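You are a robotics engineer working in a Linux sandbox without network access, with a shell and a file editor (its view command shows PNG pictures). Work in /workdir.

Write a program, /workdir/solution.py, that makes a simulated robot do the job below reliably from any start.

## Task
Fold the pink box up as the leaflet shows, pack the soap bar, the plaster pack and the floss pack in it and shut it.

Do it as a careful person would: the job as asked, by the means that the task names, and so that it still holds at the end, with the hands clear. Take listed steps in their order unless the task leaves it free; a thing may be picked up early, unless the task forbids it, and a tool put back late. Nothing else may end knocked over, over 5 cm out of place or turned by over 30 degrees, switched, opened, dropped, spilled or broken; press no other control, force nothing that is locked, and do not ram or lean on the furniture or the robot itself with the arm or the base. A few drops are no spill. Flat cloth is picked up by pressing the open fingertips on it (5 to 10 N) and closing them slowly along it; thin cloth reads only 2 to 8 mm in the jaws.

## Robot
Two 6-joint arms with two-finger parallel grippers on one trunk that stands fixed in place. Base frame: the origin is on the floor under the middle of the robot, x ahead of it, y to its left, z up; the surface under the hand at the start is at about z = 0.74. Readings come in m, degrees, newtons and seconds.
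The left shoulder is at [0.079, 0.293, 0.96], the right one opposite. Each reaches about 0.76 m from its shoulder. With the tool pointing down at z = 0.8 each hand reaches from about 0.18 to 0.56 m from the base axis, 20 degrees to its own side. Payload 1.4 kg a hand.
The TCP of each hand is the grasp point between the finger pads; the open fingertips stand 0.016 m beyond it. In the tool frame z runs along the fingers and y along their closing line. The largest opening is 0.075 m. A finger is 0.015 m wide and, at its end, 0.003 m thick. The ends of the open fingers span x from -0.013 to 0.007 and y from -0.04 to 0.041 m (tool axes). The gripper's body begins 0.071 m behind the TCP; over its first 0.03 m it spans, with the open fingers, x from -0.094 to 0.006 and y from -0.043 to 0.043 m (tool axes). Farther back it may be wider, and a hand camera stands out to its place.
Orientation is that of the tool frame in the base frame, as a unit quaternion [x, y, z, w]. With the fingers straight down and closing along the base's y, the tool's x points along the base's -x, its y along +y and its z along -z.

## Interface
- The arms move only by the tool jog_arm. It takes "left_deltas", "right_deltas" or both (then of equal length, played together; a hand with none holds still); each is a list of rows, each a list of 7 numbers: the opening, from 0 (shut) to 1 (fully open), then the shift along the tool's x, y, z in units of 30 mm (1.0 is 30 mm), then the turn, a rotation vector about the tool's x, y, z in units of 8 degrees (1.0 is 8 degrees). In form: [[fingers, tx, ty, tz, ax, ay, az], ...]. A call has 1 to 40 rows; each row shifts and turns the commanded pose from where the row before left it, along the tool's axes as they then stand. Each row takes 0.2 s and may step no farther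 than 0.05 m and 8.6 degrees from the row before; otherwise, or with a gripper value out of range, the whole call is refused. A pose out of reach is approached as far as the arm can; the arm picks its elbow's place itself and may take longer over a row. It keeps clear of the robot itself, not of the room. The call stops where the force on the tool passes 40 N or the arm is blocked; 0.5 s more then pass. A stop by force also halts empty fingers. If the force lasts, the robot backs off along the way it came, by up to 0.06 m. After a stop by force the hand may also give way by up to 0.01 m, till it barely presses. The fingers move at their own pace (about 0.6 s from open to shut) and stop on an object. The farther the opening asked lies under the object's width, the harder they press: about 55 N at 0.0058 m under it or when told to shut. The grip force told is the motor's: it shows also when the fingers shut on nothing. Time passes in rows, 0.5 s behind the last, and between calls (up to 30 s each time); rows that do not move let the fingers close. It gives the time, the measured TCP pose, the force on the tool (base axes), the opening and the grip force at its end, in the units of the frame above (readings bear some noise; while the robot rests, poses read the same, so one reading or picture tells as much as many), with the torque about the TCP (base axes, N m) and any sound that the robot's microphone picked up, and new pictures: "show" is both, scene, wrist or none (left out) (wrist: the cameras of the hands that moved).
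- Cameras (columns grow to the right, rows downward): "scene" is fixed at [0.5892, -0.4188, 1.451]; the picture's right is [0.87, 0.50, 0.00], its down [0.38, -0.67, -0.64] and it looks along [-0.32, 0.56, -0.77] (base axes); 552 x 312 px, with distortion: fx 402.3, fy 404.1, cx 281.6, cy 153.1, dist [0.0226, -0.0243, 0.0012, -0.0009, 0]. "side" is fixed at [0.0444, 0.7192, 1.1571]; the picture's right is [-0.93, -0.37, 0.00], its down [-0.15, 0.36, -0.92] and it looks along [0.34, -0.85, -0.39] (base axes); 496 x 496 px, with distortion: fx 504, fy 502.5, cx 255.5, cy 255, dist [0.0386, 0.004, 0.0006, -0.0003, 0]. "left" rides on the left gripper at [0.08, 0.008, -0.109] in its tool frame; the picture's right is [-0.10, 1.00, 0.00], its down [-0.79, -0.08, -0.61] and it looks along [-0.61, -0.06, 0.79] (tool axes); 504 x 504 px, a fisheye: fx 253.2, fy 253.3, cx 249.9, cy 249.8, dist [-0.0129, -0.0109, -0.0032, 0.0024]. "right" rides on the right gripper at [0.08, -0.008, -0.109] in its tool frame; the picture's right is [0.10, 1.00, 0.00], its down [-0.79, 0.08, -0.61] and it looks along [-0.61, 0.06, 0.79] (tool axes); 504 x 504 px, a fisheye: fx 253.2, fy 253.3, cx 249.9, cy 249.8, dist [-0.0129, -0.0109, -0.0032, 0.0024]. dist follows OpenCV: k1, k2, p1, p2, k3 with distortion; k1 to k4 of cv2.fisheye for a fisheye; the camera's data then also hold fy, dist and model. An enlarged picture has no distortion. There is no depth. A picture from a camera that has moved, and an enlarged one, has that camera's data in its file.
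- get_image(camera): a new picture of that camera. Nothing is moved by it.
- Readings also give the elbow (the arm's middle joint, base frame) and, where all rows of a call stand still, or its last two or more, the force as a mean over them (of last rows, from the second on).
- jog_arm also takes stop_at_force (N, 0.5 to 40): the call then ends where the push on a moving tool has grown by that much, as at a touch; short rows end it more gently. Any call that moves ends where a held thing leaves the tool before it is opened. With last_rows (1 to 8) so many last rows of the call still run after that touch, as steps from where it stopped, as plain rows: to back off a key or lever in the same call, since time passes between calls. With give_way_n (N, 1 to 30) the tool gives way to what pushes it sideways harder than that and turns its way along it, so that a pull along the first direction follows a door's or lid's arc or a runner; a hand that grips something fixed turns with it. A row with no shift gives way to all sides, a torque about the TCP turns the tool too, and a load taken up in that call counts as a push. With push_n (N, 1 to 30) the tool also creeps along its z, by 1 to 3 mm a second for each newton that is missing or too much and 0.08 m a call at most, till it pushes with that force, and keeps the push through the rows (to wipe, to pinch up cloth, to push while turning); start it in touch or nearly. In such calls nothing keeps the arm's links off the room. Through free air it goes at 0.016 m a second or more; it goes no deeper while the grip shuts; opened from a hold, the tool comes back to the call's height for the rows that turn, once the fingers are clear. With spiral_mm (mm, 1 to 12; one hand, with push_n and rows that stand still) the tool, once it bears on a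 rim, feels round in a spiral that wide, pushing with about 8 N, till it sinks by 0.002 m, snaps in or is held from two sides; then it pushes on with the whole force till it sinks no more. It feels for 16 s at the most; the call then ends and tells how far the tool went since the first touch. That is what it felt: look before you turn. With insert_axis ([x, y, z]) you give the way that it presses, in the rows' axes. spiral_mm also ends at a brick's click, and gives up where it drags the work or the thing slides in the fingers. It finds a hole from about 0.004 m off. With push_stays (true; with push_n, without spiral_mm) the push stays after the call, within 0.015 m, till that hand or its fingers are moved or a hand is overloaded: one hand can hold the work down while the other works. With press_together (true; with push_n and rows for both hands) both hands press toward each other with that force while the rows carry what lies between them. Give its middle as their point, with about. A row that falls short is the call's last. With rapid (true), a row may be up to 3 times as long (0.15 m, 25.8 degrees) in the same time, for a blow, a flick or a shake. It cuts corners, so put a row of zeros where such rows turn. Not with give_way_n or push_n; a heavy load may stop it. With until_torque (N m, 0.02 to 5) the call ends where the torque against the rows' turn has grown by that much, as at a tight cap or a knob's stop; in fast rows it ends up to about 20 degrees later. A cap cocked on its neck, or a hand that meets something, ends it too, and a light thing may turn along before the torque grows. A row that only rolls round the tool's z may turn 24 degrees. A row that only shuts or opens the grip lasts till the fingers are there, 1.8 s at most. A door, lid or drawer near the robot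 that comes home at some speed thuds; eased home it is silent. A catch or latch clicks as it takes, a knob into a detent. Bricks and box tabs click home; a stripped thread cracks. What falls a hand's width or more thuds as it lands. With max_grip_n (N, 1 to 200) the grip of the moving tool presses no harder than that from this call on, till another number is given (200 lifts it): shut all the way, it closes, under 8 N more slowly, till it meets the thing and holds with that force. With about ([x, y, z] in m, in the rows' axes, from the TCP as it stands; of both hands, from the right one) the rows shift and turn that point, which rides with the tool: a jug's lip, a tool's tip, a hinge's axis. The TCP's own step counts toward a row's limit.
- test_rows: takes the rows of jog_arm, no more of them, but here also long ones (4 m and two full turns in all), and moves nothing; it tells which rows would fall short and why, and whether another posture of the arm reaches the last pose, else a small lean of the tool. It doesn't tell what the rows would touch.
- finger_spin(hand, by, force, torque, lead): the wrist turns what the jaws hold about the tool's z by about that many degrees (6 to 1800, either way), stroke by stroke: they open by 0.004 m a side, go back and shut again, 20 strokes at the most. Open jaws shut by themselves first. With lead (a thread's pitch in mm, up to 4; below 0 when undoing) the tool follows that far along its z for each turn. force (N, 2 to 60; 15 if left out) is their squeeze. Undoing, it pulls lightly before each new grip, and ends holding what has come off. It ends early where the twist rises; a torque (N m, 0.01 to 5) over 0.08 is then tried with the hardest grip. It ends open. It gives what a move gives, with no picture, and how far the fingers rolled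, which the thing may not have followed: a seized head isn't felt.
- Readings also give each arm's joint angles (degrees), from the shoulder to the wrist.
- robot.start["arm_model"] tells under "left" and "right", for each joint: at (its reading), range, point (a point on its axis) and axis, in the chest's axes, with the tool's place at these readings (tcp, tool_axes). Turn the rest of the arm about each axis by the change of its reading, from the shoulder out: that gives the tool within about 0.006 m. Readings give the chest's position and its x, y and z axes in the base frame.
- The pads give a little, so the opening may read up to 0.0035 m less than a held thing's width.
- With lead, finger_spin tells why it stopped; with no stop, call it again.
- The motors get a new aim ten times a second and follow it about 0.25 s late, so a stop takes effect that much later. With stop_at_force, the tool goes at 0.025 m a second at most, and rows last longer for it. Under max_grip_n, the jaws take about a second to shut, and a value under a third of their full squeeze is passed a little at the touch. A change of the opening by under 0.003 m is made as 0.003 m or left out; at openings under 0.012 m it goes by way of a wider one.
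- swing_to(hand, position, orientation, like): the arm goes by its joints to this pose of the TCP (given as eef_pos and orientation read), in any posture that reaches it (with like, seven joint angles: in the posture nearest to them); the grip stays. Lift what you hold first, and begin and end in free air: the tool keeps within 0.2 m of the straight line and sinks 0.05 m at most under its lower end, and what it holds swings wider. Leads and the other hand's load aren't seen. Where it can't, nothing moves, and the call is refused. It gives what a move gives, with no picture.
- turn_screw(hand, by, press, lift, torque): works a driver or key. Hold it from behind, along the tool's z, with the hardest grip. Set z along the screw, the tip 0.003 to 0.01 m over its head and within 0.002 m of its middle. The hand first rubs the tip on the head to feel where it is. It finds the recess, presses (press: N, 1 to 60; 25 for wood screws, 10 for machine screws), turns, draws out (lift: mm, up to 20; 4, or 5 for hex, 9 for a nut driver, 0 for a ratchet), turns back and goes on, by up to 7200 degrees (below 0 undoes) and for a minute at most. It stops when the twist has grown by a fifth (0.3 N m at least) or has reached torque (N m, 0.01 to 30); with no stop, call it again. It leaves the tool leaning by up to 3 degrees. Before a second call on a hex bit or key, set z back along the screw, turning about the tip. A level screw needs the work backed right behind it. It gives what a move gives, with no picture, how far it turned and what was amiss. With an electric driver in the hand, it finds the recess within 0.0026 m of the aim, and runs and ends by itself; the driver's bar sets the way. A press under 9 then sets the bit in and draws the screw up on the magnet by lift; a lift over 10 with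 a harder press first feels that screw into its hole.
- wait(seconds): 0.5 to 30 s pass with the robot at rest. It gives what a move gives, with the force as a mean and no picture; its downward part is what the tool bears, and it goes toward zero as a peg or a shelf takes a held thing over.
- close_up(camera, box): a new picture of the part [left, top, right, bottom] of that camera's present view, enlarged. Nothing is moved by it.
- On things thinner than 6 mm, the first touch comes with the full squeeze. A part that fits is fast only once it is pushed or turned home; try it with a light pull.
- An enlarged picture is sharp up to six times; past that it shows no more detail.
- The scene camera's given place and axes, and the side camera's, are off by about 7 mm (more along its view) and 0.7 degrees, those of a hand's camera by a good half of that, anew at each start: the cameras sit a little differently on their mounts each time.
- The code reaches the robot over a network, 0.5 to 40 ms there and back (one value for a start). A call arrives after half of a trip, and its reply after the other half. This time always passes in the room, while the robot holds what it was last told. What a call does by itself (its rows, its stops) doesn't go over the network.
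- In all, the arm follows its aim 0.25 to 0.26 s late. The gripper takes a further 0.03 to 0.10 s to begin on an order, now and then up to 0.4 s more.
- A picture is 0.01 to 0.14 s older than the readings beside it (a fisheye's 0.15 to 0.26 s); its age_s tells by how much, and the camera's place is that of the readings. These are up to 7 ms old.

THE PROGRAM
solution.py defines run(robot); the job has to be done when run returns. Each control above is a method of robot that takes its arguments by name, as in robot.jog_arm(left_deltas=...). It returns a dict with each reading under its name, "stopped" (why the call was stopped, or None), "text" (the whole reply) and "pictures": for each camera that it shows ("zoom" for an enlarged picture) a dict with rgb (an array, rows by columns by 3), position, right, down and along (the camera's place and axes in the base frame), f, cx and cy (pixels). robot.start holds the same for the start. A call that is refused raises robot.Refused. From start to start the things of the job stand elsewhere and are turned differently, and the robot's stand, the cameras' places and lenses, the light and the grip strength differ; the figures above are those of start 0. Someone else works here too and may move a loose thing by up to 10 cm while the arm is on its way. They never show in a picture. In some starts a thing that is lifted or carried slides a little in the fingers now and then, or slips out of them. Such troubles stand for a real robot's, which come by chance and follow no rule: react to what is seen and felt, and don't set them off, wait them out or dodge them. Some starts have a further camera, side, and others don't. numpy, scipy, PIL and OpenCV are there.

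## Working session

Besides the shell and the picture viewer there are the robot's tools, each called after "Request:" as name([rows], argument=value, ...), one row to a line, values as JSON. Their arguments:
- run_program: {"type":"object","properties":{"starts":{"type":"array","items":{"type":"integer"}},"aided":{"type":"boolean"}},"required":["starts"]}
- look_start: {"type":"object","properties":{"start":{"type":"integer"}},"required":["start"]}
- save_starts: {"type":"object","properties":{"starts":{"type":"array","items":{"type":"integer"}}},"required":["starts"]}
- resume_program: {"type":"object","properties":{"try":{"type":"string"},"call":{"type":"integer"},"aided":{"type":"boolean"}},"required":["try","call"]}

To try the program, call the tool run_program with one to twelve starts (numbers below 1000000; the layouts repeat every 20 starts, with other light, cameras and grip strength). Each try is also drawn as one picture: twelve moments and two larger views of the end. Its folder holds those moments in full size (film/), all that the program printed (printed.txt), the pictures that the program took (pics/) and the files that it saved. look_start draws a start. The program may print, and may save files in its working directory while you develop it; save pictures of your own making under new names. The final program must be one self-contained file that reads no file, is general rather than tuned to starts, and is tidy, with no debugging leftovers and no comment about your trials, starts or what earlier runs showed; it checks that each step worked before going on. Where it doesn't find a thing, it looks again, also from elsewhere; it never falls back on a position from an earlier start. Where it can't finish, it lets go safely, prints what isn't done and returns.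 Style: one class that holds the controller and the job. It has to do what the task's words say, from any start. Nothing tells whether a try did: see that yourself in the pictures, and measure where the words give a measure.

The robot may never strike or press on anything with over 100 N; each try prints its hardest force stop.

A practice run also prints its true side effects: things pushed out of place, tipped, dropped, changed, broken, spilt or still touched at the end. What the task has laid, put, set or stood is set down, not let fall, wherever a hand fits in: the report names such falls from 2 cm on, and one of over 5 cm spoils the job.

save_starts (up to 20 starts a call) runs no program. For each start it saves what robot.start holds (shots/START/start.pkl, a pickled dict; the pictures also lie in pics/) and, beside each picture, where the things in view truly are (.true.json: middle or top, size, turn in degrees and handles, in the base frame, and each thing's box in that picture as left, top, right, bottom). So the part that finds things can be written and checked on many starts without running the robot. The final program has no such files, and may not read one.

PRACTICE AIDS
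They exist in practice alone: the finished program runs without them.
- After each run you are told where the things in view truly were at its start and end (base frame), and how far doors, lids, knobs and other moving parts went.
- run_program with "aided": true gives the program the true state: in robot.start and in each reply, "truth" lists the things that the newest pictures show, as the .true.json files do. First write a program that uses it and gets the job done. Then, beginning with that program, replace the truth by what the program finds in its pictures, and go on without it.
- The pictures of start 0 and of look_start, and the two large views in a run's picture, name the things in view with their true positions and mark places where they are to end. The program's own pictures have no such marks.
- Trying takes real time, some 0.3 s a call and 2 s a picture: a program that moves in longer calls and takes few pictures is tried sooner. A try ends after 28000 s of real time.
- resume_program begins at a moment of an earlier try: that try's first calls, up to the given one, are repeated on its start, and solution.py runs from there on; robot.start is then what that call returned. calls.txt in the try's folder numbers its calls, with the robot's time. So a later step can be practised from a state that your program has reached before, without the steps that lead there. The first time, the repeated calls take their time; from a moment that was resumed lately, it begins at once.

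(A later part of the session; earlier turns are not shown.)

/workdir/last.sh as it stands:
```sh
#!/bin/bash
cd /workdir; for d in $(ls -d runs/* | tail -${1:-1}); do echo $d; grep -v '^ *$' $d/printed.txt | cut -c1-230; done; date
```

```bash
cd /workdir; ./last.sh | sed 's/box([^)]*)//; s/fb[0-9]* nb[0-9]*//' | tail -n +12
```

```text
367.1 #197 roll_front: R[ -0.1 -76.6  71.5] w75.1 F[ 0 -3  0]  FS72 NS80 ff91 nf96  FW65 WT5 IW56
367.9 #198 roll_front: R[  0.2 -72.1  71.1] w75.1 F[ 1 -4  0]  FS72 NS80 ff91 nf96  FW71 WT5 IW56
368.6 #199 roll_front: R[  0.1 -69.1  71.6] w75.1 F[-1 -4  1]  FS72 NS80 ff91 nf96  FW75 WT5 IW56
369.5 #200 roll_front: R[ -0.2 -71.6  68.1] w61.1 F[-1 -2  0]  FS72 NS80 ff91 nf96  FW78 WT5 IW56
370.5 #201 roll_front: R[  0.3 -76.1  61.8] w48.5 F[ 0 -2  1]  FS72 NS80 ff91 nf96  FW77 WT5 IW57
372.1 #202 roll_front: R[  0.9 -75.7  52.8] w45.5 F[0 0 1]  FS72 NS80 ff91 nf96  FW73 WT8 IW80
373.3 #203 roll_front: R[  1.  -73.7  52.9] w45.5 F[0 0 5]  FS72 NS80 ff99 nf96  FW78 WT9 IW82
374.2 #204 roll_front: R[  1.8 -68.6  52.4] w42.9 F[ 0 -1  6]  FS74 NS80 ff107 nf96  FW84 WT9 IW82
375.4 #205 roll_front: R[  2.5 -60.8  47.8] w42.9 F[ 1  3 11]  FS79 NS79 ff123 nf109  FW94 WT9 IW82
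376.4 #206 roll_front: R[  2.2 -60.9  47.9] w41.4 F[-1  0 16]  FS80 NS80 ff123 nf109  FW93 WT8 IW83
377.3 #207 roll_front: R[  1.9 -60.1  48.1] w40.0 F[-1  0 22]  FS80 NS80 ff123 nf109  FW93 WT6 IW86
378.1 #208 roll_front: R[  1.5 -62.5  49.4] w32.6 F[ 0 -1 23]  FS80 NS80 ff123 nf109  FW93 WT6 IW87
379.3 #209 roll_front: R[  1.1 -62.3  49.2] w31.4 F[ 0 -2 26]  FS81 NS80 ff123 nf109  FW93 WT6 IW88
380.6 #210 roll_front: R[  1.2 -63.1  49.4] w28.9 F[ 0 -3 26]  FS82 NS81 ff123 nf109  FW93 WT5 IW89
381.3 #211 roll_front: R[  1.  -64.   49.3] w26.6 F[ 0 -2 24]  FS82 NS81 ff123 nf109  FW93 WT5 IW90
386.8 #212 jaws: R[  1.3 -66.2  49. ] w24.8 F[ 0 -2 26]  FS85 NS83 ff123 nf109  FW92 WT5 IW94
386.8 #213 CKPT squeezed:  FS85 NS83 ff123 nf109  FW92 WT5 IW94
387.8 #214 jaws: R[  1.5 -65.3  47.8] w29.6 F[ 0 -1 22]  FS85 NS83 ff123 nf109  FW92 WT13 IW85
389.5 #215 let_go: R[ -0.9 -74.3 104.3] w29.6 F[ 1  1 -1]  FS72 NS80 ff91 nf96  FW53 WT5 IW57
391.5 #216 run: L[-9.5 41.7 13. ] w0.0 F[ 1 -1 -1]  FS72 NS80 ff91 nf96  FW53 WT5 IW57
395.5 #217 park: L[-78.3 388.6 221.9] w0.0 F[0 0 0]  FS72 NS80 ff91 nf96  FW53 WT5 IW57
   look #218 right run: err[-6.6  1.7  0. ] 0.5 FW-39 hand[ 0.1 -0.3  0.5]
395.5 #218 CKPT front:  FS72 NS80 ff91 nf96  FW53 WT5 IW57
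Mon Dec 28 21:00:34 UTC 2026
```

```bash
cd /workdir && ls && wc -l src/* dev/*
```

```text
cal1.pkl
cal1.py
cal2.py
dev
geo0.py
handfit.py
last.sh
mk.sh
mock.py
mont.py
pics
rect.py
runs
shots
showtrue.py
solution.py
src
src_old
start0
tips.py
tips2.py
tri.py
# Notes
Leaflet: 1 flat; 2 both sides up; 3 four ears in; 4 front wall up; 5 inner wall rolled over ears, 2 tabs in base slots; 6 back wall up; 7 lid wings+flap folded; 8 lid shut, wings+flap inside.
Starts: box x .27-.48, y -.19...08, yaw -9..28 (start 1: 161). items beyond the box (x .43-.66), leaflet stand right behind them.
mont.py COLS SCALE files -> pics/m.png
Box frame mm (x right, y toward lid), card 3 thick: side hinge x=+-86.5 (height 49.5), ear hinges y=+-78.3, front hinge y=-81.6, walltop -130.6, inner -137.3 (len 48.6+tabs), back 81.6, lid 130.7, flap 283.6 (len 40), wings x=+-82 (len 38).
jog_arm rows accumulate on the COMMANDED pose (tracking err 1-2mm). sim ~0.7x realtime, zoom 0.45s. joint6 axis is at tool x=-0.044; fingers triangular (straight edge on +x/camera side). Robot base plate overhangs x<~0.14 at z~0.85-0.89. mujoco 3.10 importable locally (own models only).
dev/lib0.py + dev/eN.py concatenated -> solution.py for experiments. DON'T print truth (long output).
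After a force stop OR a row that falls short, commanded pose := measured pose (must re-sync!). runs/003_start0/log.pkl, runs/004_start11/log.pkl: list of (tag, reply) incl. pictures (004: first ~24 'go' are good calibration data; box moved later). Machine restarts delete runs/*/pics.
  236 src/00_head.py
  264 src/10_arm.py
  163 src/20_see.py
  201 src/30_fold.py
    4 dev/a1.py
    3 dev/a2.py
   27 dev/e1.py
   23 dev/e2.py
   22 dev/e3.py
   22 dev/e4.py
   22 dev/e5.py
   25 dev/e6.py
   21 dev/e7.py
   27 dev/e8.py
   19 dev/e9.py
   61 dev/geom.py
   77 dev/harness.py
   33 dev/lib0.py
   13 dev/stiff.py
    8 dev/tail.py
   17 dev/top.py
 1288 total
```

```bash
cd /workdir && cat src/00_head.py src/10_arm.py
```

```text
"""Fold a roll-end postal box from its flat blank, pack three things in it and shut it.

Box frame: origin on the table under the middle of the base, y toward the lid, x toward the side that lies
farther from the robot. It is left-handed where the lid lies to the robot's right, so that the same moves
serve with the hands' parts swapped. Places in the box frame and openings are in mm, the room is in metres.
"""
from collections import namedtuple

import cv2
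import numpy as np
from scipy.ndimage import map_coordinates
from scipy.spatial.transform import Rotation

MM = 0.001
HANDS = ("left", "right")
JOINTS = [0, 1, 3, 4, 5, 6]
OPENING = 75
CARD = 3 * MM
X, Y, UP = np.eye(3)
SIDE, END = {1: "far", -1: "near"}, {1: "back", -1: "front"}
COMPLIANCE = 1.1 / np.array([80, 80, 80, 10, 10, 10])


def mirrored(points):
    return [(-x, y) for x, y in reversed(points)]


def symmetric(half):
    return half + mirrored(half)


def blank_panels():
    """Name: (parent, point on the crease, crease direction, outline), in mm on the flat blank."""
    side = [(86.5, -78.3), (135.4, -78.3), (135.4, 78.3), (86.5, 78.3)]
    front_ear = [(89.5, -137.7), (123.2, -137.7), (133.4, -118), (133.4, -78.3), (89.5, -78.3)]
    back_ear = [(89.5, 78.3), (133.4, 78.3), (133.4, 113.7), (123, 133.7), (89.5, 133.7)]
    wing = [(82.2, 136), (92.6, 139.5), (105.3, 151.3), (114.3, 164.6), (122.8, 181.6), (122.8, 260), (82.2, 277.3)]
    inner = [(29.5, -184.2), (32.5, -187.2), (62.5, -187.2), (65.5, -184.2), (80.7, -184.2), (83.5, -137.3)]
    return {
        "base": (None, (0, 0), (1, 0), symmetric([(86.5, -81.6), (86.5, 81.6)])),
        "far side": ("base", (86.5, 0), (0, -1), side),
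        "near side": ("base", (-86.5, 0), (0, 1), mirrored(side)),
        "far front ear": ("far side", (0, -78.3), (-1, 0), front_ear),
        "near front ear": ("near side", (0, -78.3), (-1, 0), mirrored(front_ear)),
        "far back ear": ("far side", (0, 78.3), (1, 0), back_ear),
        "near back ear": ("near side", (0, 78.3), (1, 0), mirrored(back_ear)),
        "front wall": ("base", (0, -81.6), (-1, 0), symmetric([(88, -130.6), (88, -81.6)])),
        "wall top": ("front wall", (0, -130.6), (-1, 0), symmetric([(83.5, -137.3), (83.5, -130.6)])),
        "inner wall": ("wall top", (0, -137.3), (-1, 0), symmetric(inner)),
        "back wall": ("base", (0, 81.6), (1, 0), symmetric([(86.5, 81.6), (86.5, 130.7)])),
        "lid": ("back wall", (0, 130.7), (1, 0), symmetric([(82.2, 130.7), (82.2, 283.6)])),
        "far wing": ("lid", (82.2, 0), (0, -1), wing),
        "near wing": ("lid", (-82.2, 0), (0, 1), mirrored(wing)),
        "flap": ("lid", (0, 283.6), (1, 0), symmetric([(76.7, 283.6), (65.2, 324)])),
    }


PANELS = blank_panels()
CREASES = list(PANELS)[1:]

# Fingertip paths that fold the front: y and z (mm), the hand's roll, its opening, and its push along y and z (N).
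HOOK = [(-165, 28, 40, 0, 0.7, 0.7), (-156, 49, 20, 0, 1.5, 0.5), (-137, 66, -5, 0, 2.5, -0.5), (-119, 68, -28, 0, 3.5, -2),
        (-103, 61, -28, 0, 3.5, -2.5), (-97, 57, -25, 0, 3, -3)]
ROLL = [(-152, 5, 55, 75, 0, 0), (-131, 6, 55, 75, 0.5, 1), (-121, 21, 55, 75, 2, 3), (-110, 33, 55, 75, 3.5, 3),
        (-99, 40, 55, 75, 4, 1.5), (-90, 42, 55, 75, 4, 0), (-91, 42, 55, 48, 3, 0), (-93, 42, 26, 45, 0, -3),
        (-93, 40, 10, 42, -1, -8), (-91, 35, 0, 36, -1, -10), (-88, 27, 0, 28, 0, -8), (-85, 20, 0, 19, 0, -4)]

# Places in the estimator's state: the box, its creases, then the errors of each arm and fixed camera.
BOX, HANDED = slice(0, 4), 4
FOLD = {name: 5 + i for i, name in enumerate(CREASES)}
SHAPE = 5 + len(CREASES)
ARM_PRIOR = {
    "zero": [0.015, 0.015, 0.015, 0.02, 0.02, 0.05],
    "gain": [0.01] * 6,
    "sag": [0.0, 0.0015, 0.0015, 0.008, 0.01, 0.0],
    "play": [0.002, 0.001, 0.001, 0.002, 0.002, 0.003],
    "local": [0.002, 0.002, 0.003, 0.004, 0.004, 0.004],
    "foot": [0.002] * 3 + [0.004] * 3,
    "mount": [0.003] * 3 + [0.005] * 3,
}
ARM_SIZE = 6 * len(ARM_PRIOR)
ARM = {hand: {kind: slice(SHAPE + i * ARM_SIZE + 6 * j, SHAPE + i * ARM_SIZE + 6 * j + 6)
              for j, kind in enumerate(ARM_PRIOR)} for i, hand in enumerate(HANDS)}
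FIXED = {name: slice(SHAPE + 2 * ARM_SIZE + 6 * i, SHAPE + 2 * ARM_SIZE + 6 * i + 6)
         for i, name in enumerate(("scene", "side"))}
STATES = SHAPE + 2 * ARM_SIZE + 12


# A true tool pose, an opening, and the (force, point) pairs that the hand is to press with there.
Aim = namedtuple("Aim", "pose width pushes")


class Failed(Exception):
    """A step of the job could not be done."""


def unit(v):
    return np.asarray(v, float) / np.linalg.norm(v)


def skew(v):
    return np.array([[0, -v[2], v[1]], [v[2], 0, -v[0]], [-v[1], v[0], 0]])


def exp_turn(vector):
    """Rotation matrix of a rotation vector in radians."""
    return cv2.Rodrigues(np.asarray(vector, float))[0]


def log_turn(matrix):
    return Rotation.from_matrix(matrix).as_rotvec()


def turn(axis, degrees):
    return exp_turn(unit(axis) * np.radians(degrees))


def frame(position, rotation):
    pose = np.eye(4)
    pose[:3, :3], pose[:3, 3] = rotation, position
    return pose


def nudge(six):
    return frame(six[:3], exp_turn(six[3:]))


def carry(pose, points):
    return np.asarray(points, float) @ pose[:3, :3].T + pose[:3, 3]


def between(a, b, share):
    rotation = a[:3, :3] @ exp_turn(share * log_turn(a[:3, :3].T @ b[:3, :3]))
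    return frame(a[:3, 3] + share * (b[:3, 3] - a[:3, 3]), rotation)


def gap(a, b):
    """Distance and angle between two poses."""
    return np.linalg.norm(a[:3, 3] - b[:3, 3]), np.degrees(np.linalg.norm(log_turn(a[:3, :3].T @ b[:3, :3])))


def stance(yaw=0, lean=0, roll=0):
    """Tool axes. At yaw 0 the jaws close along y, lean points the fingers toward x and roll toward y."""
    return turn(UP, yaw) @ turn(X, roll) @ turn(Y, -lean) @ np.diag([-1.0, 1.0, -1.0])


def polar(degrees):
    return np.cos(np.radians(degrees)), np.sin(np.radians(degrees))


def given_camera(picture):
    axes = np.array([picture["right"], picture["down"], picture["along"]]).T
    return frame(picture["position"], Rotation.from_matrix(axes).as_matrix())


def project(picture, camera, points):
    """Pixels of points, for the lens of this picture standing at this pose."""
    x, y, z = np.moveaxis((points - camera[:3, 3]) @ camera[:3, :3], -1, 0)
    k = picture.get("dist")
    if picture.get("model") == "fisheye":
        radius = np.hypot(x, y) + 1e-12
        angle = np.arctan2(radius, z)
        scale = angle * np.polyval([k[3], k[2], k[1], k[0], 1], np.minimum(angle, 1.2) ** 2) / radius
        x, y = x * scale, y * scale
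    else:
        x, y = x / np.maximum(z, MM), y / np.maximum(z, MM)
        if k is not None:
            r2 = np.minimum(x * x + y * y, 1.0)
            scale = np.polyval([k[4], k[1], k[0], 1], r2)
            x, y = (x * scale + 2 * k[2] * x * y + k[3] * (r2 + 2 * x * x),
                    y * scale + 2 * k[3] * x * y + k[2] * (r2 + 2 * y * y))
    return np.stack([picture["cx"] + picture["f"] * x, picture["cy"] + picture.get("fy", picture["f"]) * y], -1)


def sample(image, pixels):
    return map_coordinates(image, [pixels[..., 1], pixels[..., 0]], order=1, cval=np.nan)


def box_frame(shape):
    return frame(shape[:3], exp_turn(UP * shape[3]) @ np.diag([np.sign(shape[HANDED]), 1, 1]))


def panel_poses(shape):
    """Pose of each panel (mapping flat-blank points to the room) and each crease's point and axis."""
    poses = {"base": box_frame(shape) @ frame(UP * CARD / 2, np.eye(3))}
    axes = {}
    for name in CREASES:
        parent, point, direction, _ = PANELS[name]
        point, direction = np.array([*point, 0]) * MM, np.array([*direction, 0.0])
        rotation = exp_turn(direction * shape[FOLD[name]])
        poses[name] = poses[parent] @ frame(point - rotation @ point, rotation)
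        axes[name] = carry(poses[parent], point), poses[parent][:3, :3] @ direction * np.sign(shape[HANDED])
    return poses, axes


def crease_of(name):
    """A point on a panel's crease and the way out from it to the panel's edge, on the flat blank."""
    _, point, direction, _ = PANELS[name]
    return np.array([*point, 0.0]), np.cross(UP, [*direction, 0.0])


def outline(name):
    return np.array(PANELS[name][3], float) * MM


def on_panel(name, points, margin=0.0):
    """Whether flat-blank points lie on the panel's convex hull, widened by the margin."""
    corners = cv2.convexHull(outline(name).astype(np.float32))[:, 0].astype(float)
    along = np.roll(corners, -1, 0) - corners
    outward = np.c_[along[:, 1], -along[:, 0]] / np.linalg.norm(along, axis=1)[:, None]
    return (points[..., :2] @ outward.T - (corners * outward).sum(1) < margin).all(-1)


def rim_samples(name, step=5 * MM):
    """Points along a panel's outline, their outward normals, and the panel (or "") creased on there."""
    corners = outline(name)
    relatives = [other for other in PANELS if PANELS[other][0] == name or other == PANELS[name][0]]
    points, normals = [], []
    for a, b in zip(corners, np.roll(corners, -1, 0)):
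        length = np.linalg.norm(b - a)
        if length > 10 * MM:
            count = max(1, round((length - 5 * MM) / step))
            along = (b - a) / length
            for distance in 2.5 * MM + (np.arange(count) + 0.5) / count * (length - 5 * MM):
                points.append([*(a + along * distance), 0])
                normals.append([along[1], -along[0], 0])
    points, normals = np.array(points), np.array(normals)
    joined = np.full(len(points), "", object)
    for other in relatives:
        joined[on_panel(other, points + 0.5 * MM * normals)] = other
    return points, normals, joined


RIMS = {name: rim_samples(name) for name in PANELS}


class BoxPacker:
    """Controller for the two arms, estimator of the box and of the arms' errors, and the job itself."""

    def __init__(self, robot):
        self.robot = robot
        self.reading = robot.start
        self.model = robot.start["arm_model"]
        self.chest = frame(robot.start["chest position"], np.array(robot.start["chest axes"]).T)
        self.command = {hand: self.read_pose(hand) for hand in HANDS}
        self.opening = {hand: OPENING for hand in HANDS}
        self.joints = {hand: self.read_joints(hand) for hand in HANDS}
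        self.slack = {hand: np.zeros(6) for hand in HANDS}
        self.mount = {hand: np.linalg.inv(self.read_pose(hand)) @ given_camera(robot.start["pictures"][hand])
                      for hand in HANDS}
        self.state = np.zeros(STATES)
        spread = np.zeros(STATES)
        spread[BOX] = 0.01, 0.01, 0.003, 0.03
        for hand in HANDS:
            for kind, values in ARM_PRIOR.items():
                spread[ARM[hand][kind]] = values
        for place in FIXED.values():
            spread[place] = [0.006] * 3 + [0.01] * 3
        self.covariance = np.diag(spread ** 2)

    # ---------------------------------------------------------------- kinematics

    def read_pose(self, hand):
        return frame(self.reading[hand + "_eef_pos"], Rotation.from_quat(self.reading[hand + "_orientation"]).as_matrix())

    def read_joints(self, hand):
        return np.radians(self.reading[hand + "_joint angles"])[JOINTS]

    def forward(self, hand, joints):
        """Tool pose, and a point on and the direction of each joint's axis."""
        model = self.model[hand]
        pose, points, axes = self.chest, [], []
        for angle, j in zip(joints, JOINTS):
            point, axis = np.array(model["point"][j]), unit(model["axis"][j])
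            points.append(carry(pose, point))
            axes.append(pose[:3, :3] @ axis)
            rotation = exp_turn(axis * (angle - np.radians(model["at"][j])))
            pose = pose @ frame(point - rotation @ point, rotation)
        return pose @ frame(model["tcp"], np.array(model["tool_axes"]).T), np.array(points), np.array(axes)

    def inverse(self, hand, pose, seed):
        """Joint angles near the seed that give the pose; None where there are none."""
        joints = np.array(seed)
        for _ in range(25):
            now, points, axes = self.forward(hand, joints)
            miss = np.r_[pose[:3, 3] - now[:3, 3], log_turn(pose[:3, :3] @ now[:3, :3].T)]
            if np.abs(miss).max() < 2e-4:
                return joints
            jacobian = np.vstack([np.cross(axes, now[:3, 3] - points).T, axes.T])
            step = np.linalg.solve(jacobian.T @ jacobian + 1e-5 * np.eye(6), jacobian.T @ miss)
            joints = joints + step * min(1.0, 0.5 / np.abs(step).max())
        return None

    def joint_room(self, hand, joints):
        """Degrees left to the nearest joint limit; the stretched elbow counts as one."""
        if joints is None:
            return -90.0
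        low, high = np.array(self.model[hand]["range"], float)[JOINTS].T
        low[2] = max(low[2], 20.0)
        return min((np.degrees(joints) - low).min(), (high - np.degrees(joints)).min())

    def error_factors(self, hand, joints):
        """What each kind of joint error is multiplied by in this posture."""
        tool, points, axes = self.forward(hand, joints)
        masses = [(1.4, points[1:3].mean(0)), (1.0, points[2:4].mean(0)), (0.45, points[4]), (0.4, points[5]),
                  (0.7, carry(tool, [-0.04, 0, -0.1]))]
        torque = np.array([sum(mass * 9.81 * np.cross(UP, centre - points[j]) @ axes[j]
                               for mass, centre in masses[max(j - 1, 0):]) for j in range(6)])
        middle = np.radians([35, 35, 90, 35, 90, 0])
        return {"zero": np.ones(6), "gain": joints - middle, "sag": torque - [0, 10, 5, 0, 0, 0],
                "play": self.slack[hand], "local": np.ones(6)}

    def true_tool(self, hand, joints, about=None):
        """Where the tool truly is at these joint readings.

        With about (a point in the tool frame) also the derivative of its shift and turn by the state.
        """
        places, factors = ARM[hand], self.error_factors(hand, joints)
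        tool, points, axes = self.forward(hand, joints + sum(self.state[places[k]] * f for k, f in factors.items()))
        foot = frame(points[0], np.eye(3))
        tool = foot @ nudge(self.state[places["foot"]]) @ np.linalg.inv(foot) @ tool
        if about is None:
            return tool
        point = carry(tool, about)
        by_joint = np.vstack([np.cross(axes, point - points).T, axes.T])
        derivative = np.zeros((6, STATES))
        for kind, factor in factors.items():
            derivative[:, places[kind]] = by_joint * factor
        derivative[:, places["foot"]] = np.block([[np.eye(3), -skew(point - points[0])], [np.zeros((3, 3)), np.eye(3)]])
        return tool, derivative

    def tool(self, hand):
        return self.true_tool(hand, self.joints[hand])

    def as_read(self, hand, pose, seed):
        """The reading, and its joint angles, at which the tool truly stands at this pose."""
        aim, joints = pose, seed
        for _ in range(2):
            joints = self.inverse(hand, aim, joints)
            if joints is None:
                return aim, None
            aim = pose @ np.linalg.inv(self.true_tool(hand, joints)) @ self.forward(hand, joints)[0]
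        return aim, self.inverse(hand, aim, joints)

    def travelled(self, hand, joints):
        """Note a change of posture: the gears' play goes to one side, and local errors are forgotten."""
        change = joints - self.joints[hand]
        self.joints[hand] = joints
        self.slack[hand] = np.clip(self.slack[hand] - change / 0.005, -1, 1)
        place, keep = ARM[hand]["local"], np.exp(-np.linalg.norm(change) / 1.0)
        self.state[place] *= keep
        self.covariance[place] *= keep
        self.covariance[:, place] *= keep
        self.covariance[place, place] += np.diag((1 - keep ** 2) * np.square(ARM_PRIOR["local"]))

    def reach(self, hand, pose):
        """Joint angles for a true pose, whatever the arm's present posture; None where there are none."""
        foot = self.forward(hand, self.joints[hand])[1][0]
        bearing = np.arctan2(pose[1, 3] - foot[1], pose[0, 3] - foot[0])
        twist = (bearing - np.arctan2(-pose[1, 0], -pose[0, 0]) + np.pi) % (2 * np.pi) - np.pi
        side = 1 if hand == "right" else -1
        joints = self.as_read(hand, pose, [side * bearing, 0.6, 1.6, 0.6, 1.6, side * twist])[1]
        return joints if self.joint_room(hand, joints) > 2 else None

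    def leaning(self, hand, pose):
        """The pose, leaned away from the arm's foot by as little as brings it within reach."""
        across = np.cross(pose[:3, 3] - self.forward(hand, self.joints[hand])[1][0], UP)
        for lean in (0, 5, 10, 15, 20, 25, 30, 40, 50, -10, -20):
            leaned = frame(pose[:3, 3], turn(across, lean) @ pose[:3, :3])
            if self.reach(hand, leaned) is not None:
                return leaned
        raise Failed(f"the {hand} arm cannot reach {np.round(pose[:3, 3], 3)}")

    # ---------------------------------------------------------------- motion

    def take_reading(self, reply):
        self.reading = reply
        for hand in HANDS:
            joints = self.inverse(hand, self.read_pose(hand), self.read_joints(hand))
            self.travelled(hand, self.read_joints(hand) if joints is None else joints)

    def wait(self, seconds):
        self.take_reading(self.robot.wait(seconds=seconds))

    def jog(self, steps, **options):
        """Command each hand's list of (pose as read, opening), one a row. Returns whether all rows ran."""
        for first in range(0, len(next(iter(steps.values()))), 40):
            rows = {hand: [] for hand in steps}
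            for hand in steps:
                for pose, width in steps[hand][first:first + 40]:
                    step = np.linalg.inv(self.command[hand]) @ pose
                    shift, twist = step[:3, 3], log_turn(step[:3, :3])
                    rows[hand].append([float(v) for v in (width / OPENING, *(shift / 0.03), *(np.degrees(twist) / 8))])
                    self.command[hand], self.opening[hand] = self.command[hand] @ nudge(np.r_[shift, twist]), width
            reply = self.robot.jog_arm(**{hand + "_deltas": rows[hand] for hand in steps}, **options)
            self.take_reading(reply)
            if reply["stopped"] or "out of reach" in reply["text"]:
                self.command.update({hand: self.read_pose(hand) for hand in steps})
                return False
        return True

    def command_for(self, hand, aim):
        """The command under which the soft joints come to rest at the aim, pressing as it asks."""
        pose, joints = self.as_read(hand, aim.pose, self.joints[hand])
        if self.joint_room(hand, joints) < 0.5:
            raise Failed(f"the {hand} arm cannot reach {np.round(aim.pose[:3, 3], 3)}")
        self.travelled(hand, joints)
        if not aim.pushes:
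            return pose
        _, points, axes = self.forward(hand, joints)
        torque = sum(np.cross(axes, point - points) @ force for force, point in aim.pushes)
        return self.forward(hand, joints + torque * COMPLIANCE)[0]

    def move_both(self, plans, pace=30, **options):
        """Take the hands through their aims together, along straight lines, by at most pace (mm) a row."""
        steps = {hand: [(self.command[hand], self.opening[hand])] for hand in plans}
        for aims in zip(*plans.values()):
            legs = {hand: (*steps[hand][-1], self.command_for(hand, aim), aim.width) for hand, aim in zip(plans, aims)}
            gaps = np.array([gap(start, end) for start, _, end, _ in legs.values()])
            count = max(1, int(np.ceil((gaps / [pace * MM, 8]).max())))
            for hand, (start, first, end, last) in legs.items():
                steps[hand] += [(between(start, end, share), last if min(first, last) == 0 else first + share * (last - first))
                                for share in np.arange(1, count + 1) / count]
        return self.jog({hand: rows[1:] for hand, rows in steps.items()}, **options)

    def move(self, hand, aims, pace=30, **options):
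        return self.move_both({hand: aims}, pace, **options)

    def settle(self, hand, aim, within=0.7 * MM):
        """Work against the joints' friction until the tool rests at the aim."""
        for _ in range(3):
            miss = aim.pose[:3, 3] - self.tool(hand)[:3, 3]
            if np.linalg.norm(miss) < within:
                return
            shifted = frame(np.clip(miss, -6 * MM, 6 * MM), np.eye(3)) @ self.command[hand]
            self.jog({hand: [(shifted, self.opening[hand])]})

    def follow(self, hand, aims, pace=6):
        """Go through the aims one by one, making up at each for what the load held the tool back at the last."""
        offset = np.zeros(3)
        for aim in aims:
            self.move(hand, [aim._replace(pose=frame(offset, np.eye(3)) @ aim.pose)], pace)
            offset = np.clip(offset + 0.7 * (aim.pose[:3, 3] - self.tool(hand)[:3, 3]), -15 * MM, 15 * MM)

    def jaws(self, hand, width, force=200):
        """Open or shut the fingers, squeezing with no more than the force. Returns the opening reached."""
        self.jog({hand: [(self.command[hand], width)]}, max_grip_n=force)
        return self.width(hand)

    def width(self, hand):
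        return self.reading[hand + "_width"] / MM

    def raised(self, hand, pose, height):
        rise = max(0.0, self.state[2] + height * MM - pose[2, 3])
        return self.leaning(hand, frame(UP * rise, np.eye(3)) @ pose)

    def travel(self, hand, aim, height=120):
        """Go up to the height, across by the joints, and down to the aim."""
        here = self.tool(hand)
        start, end = self.raised(hand, here, height), self.raised(hand, aim.pose, height)
        first, last = self.reach(hand, start), self.reach(hand, end)
        count = max(1, int(np.ceil(np.abs(last - first).max() / 0.25)))
        across = [self.true_tool(hand, first + (last - first) * k / count) for k in range(1, count + 1)]
        aims = [Aim(start, self.opening[hand], ())] + [Aim(pose, aim.width, ()) for pose in across] + [aim]
        if not self.move(hand, aims, 45):
            raise Failed(f"the {hand} arm was stopped on its way")

    def ease(self, hand, rise=20):
        """Stop pressing where the hand now is, then lift it."""
        here = self.tool(hand)
        self.move(hand, [Aim(frame(UP * up * MM, np.eye(3)) @ here, self.opening[hand], ()) for up in (3, rise)], 20)

    def park(self, hand, height=120):
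        side = 1 if hand == "left" else -1
        pose = frame([0.29, side * 0.36, self.state[2] + 0.24], stance(-side * 45, 5))
        self.travel(hand, Aim(pose, self.opening[hand], ()), height)

    def aim(self, point, axes, width=0, finger=0, force=None, other_force=None):
        """Aim that puts a fingertip (1 or -1; 0 for their middle) at a point of the box frame.

        That fingertip presses with the force, and the opposite one with the other force.
        """
        box, point = box_frame(self.state), np.array(point, float)
        tip = np.array([2, finger * width / 2, 15.5])
        pose = box @ frame((point - axes @ tip) * MM, axes) @ np.diag([1, np.sign(self.state[HANDED]), 1, 1])
        places = (force, point), (other_force, point - axes[:, 1] * finger * width)
        return Aim(pose, width, [(box[:3, :3] @ push, carry(box, at * MM)) for push, at in places if push is not None])

    def hand_at(self, end):
        """The hand on the side of the box's lid (1) or of its front (-1)."""
        return "left" if end * np.cos(self.state[3]) > 0 else "right"

    def within_reach(self, hand, aims):
        return all(self.reach(hand, aim.pose) is not None for aim in aims)

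    def fingertip(self, hand, finger=0):
        """Where a fingertip is in the box frame."""
        tip = np.array([2, np.sign(self.state[HANDED]) * finger * self.width(hand) / 2, 15.5]) * MM
        return carry(np.linalg.inv(box_frame(self.state)) @ self.tool(hand), tip) / MM
```

```bash
cd /workdir && cat src/20_see.py
```

```text
    # ---------------------------------------------------------------- estimation

    def absorb(self, derivative, miss, noise):
        """Kalman update with measurements that miss their prediction by this much."""
        spread = derivative @ self.covariance @ derivative.T + np.diag(np.square(noise) * np.ones(len(miss)))
        gain = np.linalg.solve(spread, derivative @ self.covariance).T
        self.state += gain @ miss
        self.covariance -= gain @ spread @ gain.T

    def expect(self, name, degrees, doubt):
        """Forget what was known of a crease, and take it to stand within doubt of these degrees."""
        place = FOLD[name]
        self.state[place] = np.radians(degrees)
        self.covariance[place], self.covariance[:, place] = 0, 0
        self.covariance[place, place] = np.radians(doubt) ** 2

    def unsettle(self, shift, degrees):
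        """Allow for the box having been moved by about that much."""
        self.covariance[BOX, BOX] += np.diag([shift * MM, shift * MM, 0, np.radians(degrees)]) ** 2

    def angle(self, name):
        return np.degrees(self.state[FOLD[name]])

    def camera(self, name, picture):
        """A camera's true pose, and the derivative of its shift and turn by the state."""
        if name in FIXED:
            given, error = given_camera(picture), self.state[FIXED[name]]
            derivative = np.zeros((6, STATES))
            derivative[:, FIXED[name]] = np.eye(6)
            return frame(given[:3, 3] + error[:3], exp_turn(error[3:]) @ given[:3, :3]), derivative
        mount = self.mount[name] @ nudge(self.state[ARM[name]["mount"]])
        tool, derivative = self.true_tool(name, self.joints[name], about=mount[:3, 3])
        pose = tool @ mount
        derivative[:, ARM[name]["mount"]] = np.kron(np.eye(2), pose[:3, :3])
        return pose, derivative

    def find_fingertips(self, hand, picture):
        """Learn how the hand's camera sits on its mount from where it shows the open fingertips."""
        bright = picture["rgb"].max(-1).astype(np.float32)
        along, across = np.arange(-26, 16, 0.25), np.arange(-18, 18, 0.25)
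        place = ARM[hand]["mount"]
        for side in (-1, 1):
            tip = np.array([4.5 * MM, side * (self.reading[hand + "_width"] / 2 + 1.2 * MM), 16.5 * MM])
            mount = self.mount[hand] @ nudge(self.state[place])
            pixel = project(picture, mount, tip)
            ahead = unit(pixel - project(picture, mount, tip + np.array([0, side, -10]) * MM))
            aside = np.array([-ahead[1], ahead[0]])
            patch = sample(bright, pixel + along[:, None, None] * ahead + across[None, :, None] * aside)
            dark, light = np.percentile(patch, [4, 70])
            labels = cv2.connectedComponents((patch < (dark + light) / 2).astype(np.uint8))[1]
            if light < 1.6 * dark or not labels[0].any():
                continue
            finger = labels == np.bincount(labels[0][labels[0] > 0]).argmax()
            end = np.nonzero(finger.any(1))[0].max()
            near_end = finger[max(end - 12, 0):end - 4]
            if end < 20 or end > len(along) - 4 or near_end.sum(1).max() > 40:
                continue
            seen = pixel + along[end] * ahead + (near_end * across).sum() / near_end.sum() * aside
            derivative = np.zeros((2, STATES))
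            derivative[:, place] = np.array([project(picture, mount @ nudge(1e-4 * e), tip) - pixel for e in np.eye(6)]).T / 1e-4
            self.absorb(derivative, seen - pixel, 0.5)

    def visible_rims(self, shape, camera):
        """Sample points on the rims of the panels' faces that the camera sees."""
        poses, _ = panel_poses(shape)
        eye = camera[:3, 3]
        parts = []
        for index, (name, (points, normals, joined)) in enumerate(RIMS.items()):
            facing = np.sign(carry(np.linalg.inv(poses[name]), eye)[2])
            keep = joined == ""
            parts.append((np.full(keep.sum(), index), points[keep] + facing * CARD / 2 * UP, normals[keep]))
        owner, points, normals = (np.concatenate(column) for column in zip(*parts))
        stack = np.array(list(poses.values()))[owner]
        room = np.einsum("nij,nj->ni", stack[:, :3, :3], points) + stack[:, :3, 3]
        seen = np.ones(len(owner), bool)
        for index, name in enumerate(PANELS):
            back = np.linalg.inv(poses[name])
            local, origin = carry(back, room), carry(back, eye)
            behind = (local[:, 2] * np.sign(origin[2]) < -CARD) & (owner != index)
            share = local[:, 2] / (local[:, 2] - origin[2] + 1e-12)
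            seen &= ~(behind & on_panel(name, local + share[:, None] * (origin - local), 1.5 * MM))
        return owner[seen], points[seen], normals[seen]

    @staticmethod
    def rim_pixels(picture, camera, shape, owner, points):
        """Pixels of panel points and their derivative by the camera's pose and the box's shape."""
        poses, axes = panel_poses(shape)
        stack = np.array(list(poses.values()))[owner]
        room = np.einsum("nij,nj->ni", stack[:, :3, :3], points) + stack[:, :3, 3]
        pixels = project(picture, camera, room)
        by_point = np.stack([project(picture, camera, room + 1e-5 * e) - pixels for e in np.eye(3)], -1) / 1e-5
        motion = np.zeros((len(room), 3, 6 + SHAPE))
        motion[:, :, :3], motion[:, :, 6:9] = -np.eye(3), np.eye(3)
        for k, e in enumerate(np.eye(3)):
            motion[:, :, 3 + k] = -np.cross(e, room - camera[:3, 3])
        motion[:, :, 9] = np.cross(UP, room - shape[:3])
        for index, name in enumerate(PANELS):
            rows = owner == index
            while name != "base":
                motion[rows, :, 6 + FOLD[name]] = np.cross(axes[name][1], room[rows] - axes[name][0])
                name = PANELS[name][0]
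        return pixels, by_point @ motion

    @staticmethod
    def match_rims(layers, pixels, normals, reach):
        """Offset along each normal of the step from pink card to something else; nan where none shows."""
        offsets = np.arange(-reach - 4, reach + 4.01, 0.5)
        pinkness, light, redness = (sample(layer, pixels[:, None] + normals[:, None] * offsets[:, None]) for layer in layers)
        fits = (pinkness[:, :-16] > 0.07) & (pinkness[:, 16:] < 0.05) & (light[:, 16:] > 0.65 * light[:, :-16])
        step = np.nan_to_num(np.where(fits, redness[:, 6:-10] - redness[:, 10:-6], 0))
        rows, best = np.arange(len(step)), step.argmax(1)
        inside = np.clip(best, 1, step.shape[1] - 2)
        a, b, c = (step[rows, inside + k] for k in (-1, 0, 1))
        fine = np.clip(0.5 * (a - c) / np.minimum(a - 2 * b + c, -1e-6), -0.5, 0.5)
        return np.where((b > 8) & (best == inside), offsets[8:-8][inside] + 0.5 * fine, np.nan)

    def fit_picture(self, name, picture):
        """Fit the box's outline to a picture and update the state. Returns how many rim points agreed."""
        rgb = cv2.GaussianBlur(picture["rgb"].astype(np.float32), (0, 0), 0.7)
        redness = rgb[..., 0] - rgb[..., 1]
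        layers = redness / (rgb[..., 0] + rgb[..., 1] + 20), rgb.mean(-1), redness
        start, derivative = self.camera(name, picture)
        link = np.vstack([derivative, np.eye(SHAPE, STATES)])
        prior = link @ self.covariance @ link.T + np.diag([0.0003 ** 2] * 3 + [0.001 ** 2] * 3 + [1e-10] * SHAPE)
        firmness = np.linalg.inv(prior)
        change = np.zeros(6 + SHAPE)

        def placed():
            return frame(start[:3, 3] + change[:3], exp_turn(change[3:6]) @ start[:3, :3]), self.state[:SHAPE] + change[6:]

        for reach in (30, 20, 12, 6, 4, 3):
            camera, shape = placed()
            owner, points, outward = self.visible_rims(shape, camera)
            pixels, _ = self.rim_pixels(picture, camera, shape, owner, points)
            along = self.rim_pixels(picture, camera, shape, owner, points + MM * np.cross(UP, outward))[0] - pixels
            out = self.rim_pixels(picture, camera, shape, owner, points + MM * outward)[0] - pixels
            normals = np.c_[along[:, 1], -along[:, 0]] / (np.linalg.norm(along, axis=1)[:, None] + 1e-9)
            normals *= np.sign((normals * out).sum(1))[:, None]
            found = self.match_rims(layers, pixels, normals, reach)
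            good = np.isfinite(found)
            if good.sum() < 20:
                return 0
            owner, points, normals, targets = owner[good], points[good], normals[good], (pixels + found[:, None] * normals)[good]
            for _ in range(4):
                pixels, slope = self.rim_pixels(picture, *placed(), owner, points)
                miss, slope = ((targets - pixels) * normals).sum(1), np.einsum("ni,nij->nj", normals, slope)
                width = max(0.7, reach / 5)
                weight = 1 / (1 + (miss / width) ** 2) / (1.5 * width) ** 2
                evidence = slope.T @ (slope * weight[:, None])
                change += np.linalg.solve(evidence + firmness, slope.T @ (weight * miss) - firmness @ change)
        gain = self.covariance @ link.T @ firmness
        self.state += gain @ change
        self.covariance -= gain @ (prior - np.linalg.inv(evidence + firmness)) @ gain.T
        self.covariance = (self.covariance + self.covariance.T) / 2
        return int((np.abs(miss) < 1).sum())

    def look(self, name, fingertips=False):
        picture = self.robot.get_image(camera=name)["pictures"][name]
        if fingertips:
            self.find_fingertips(name, picture)
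        self.fit_picture(name, picture)
        return picture
```

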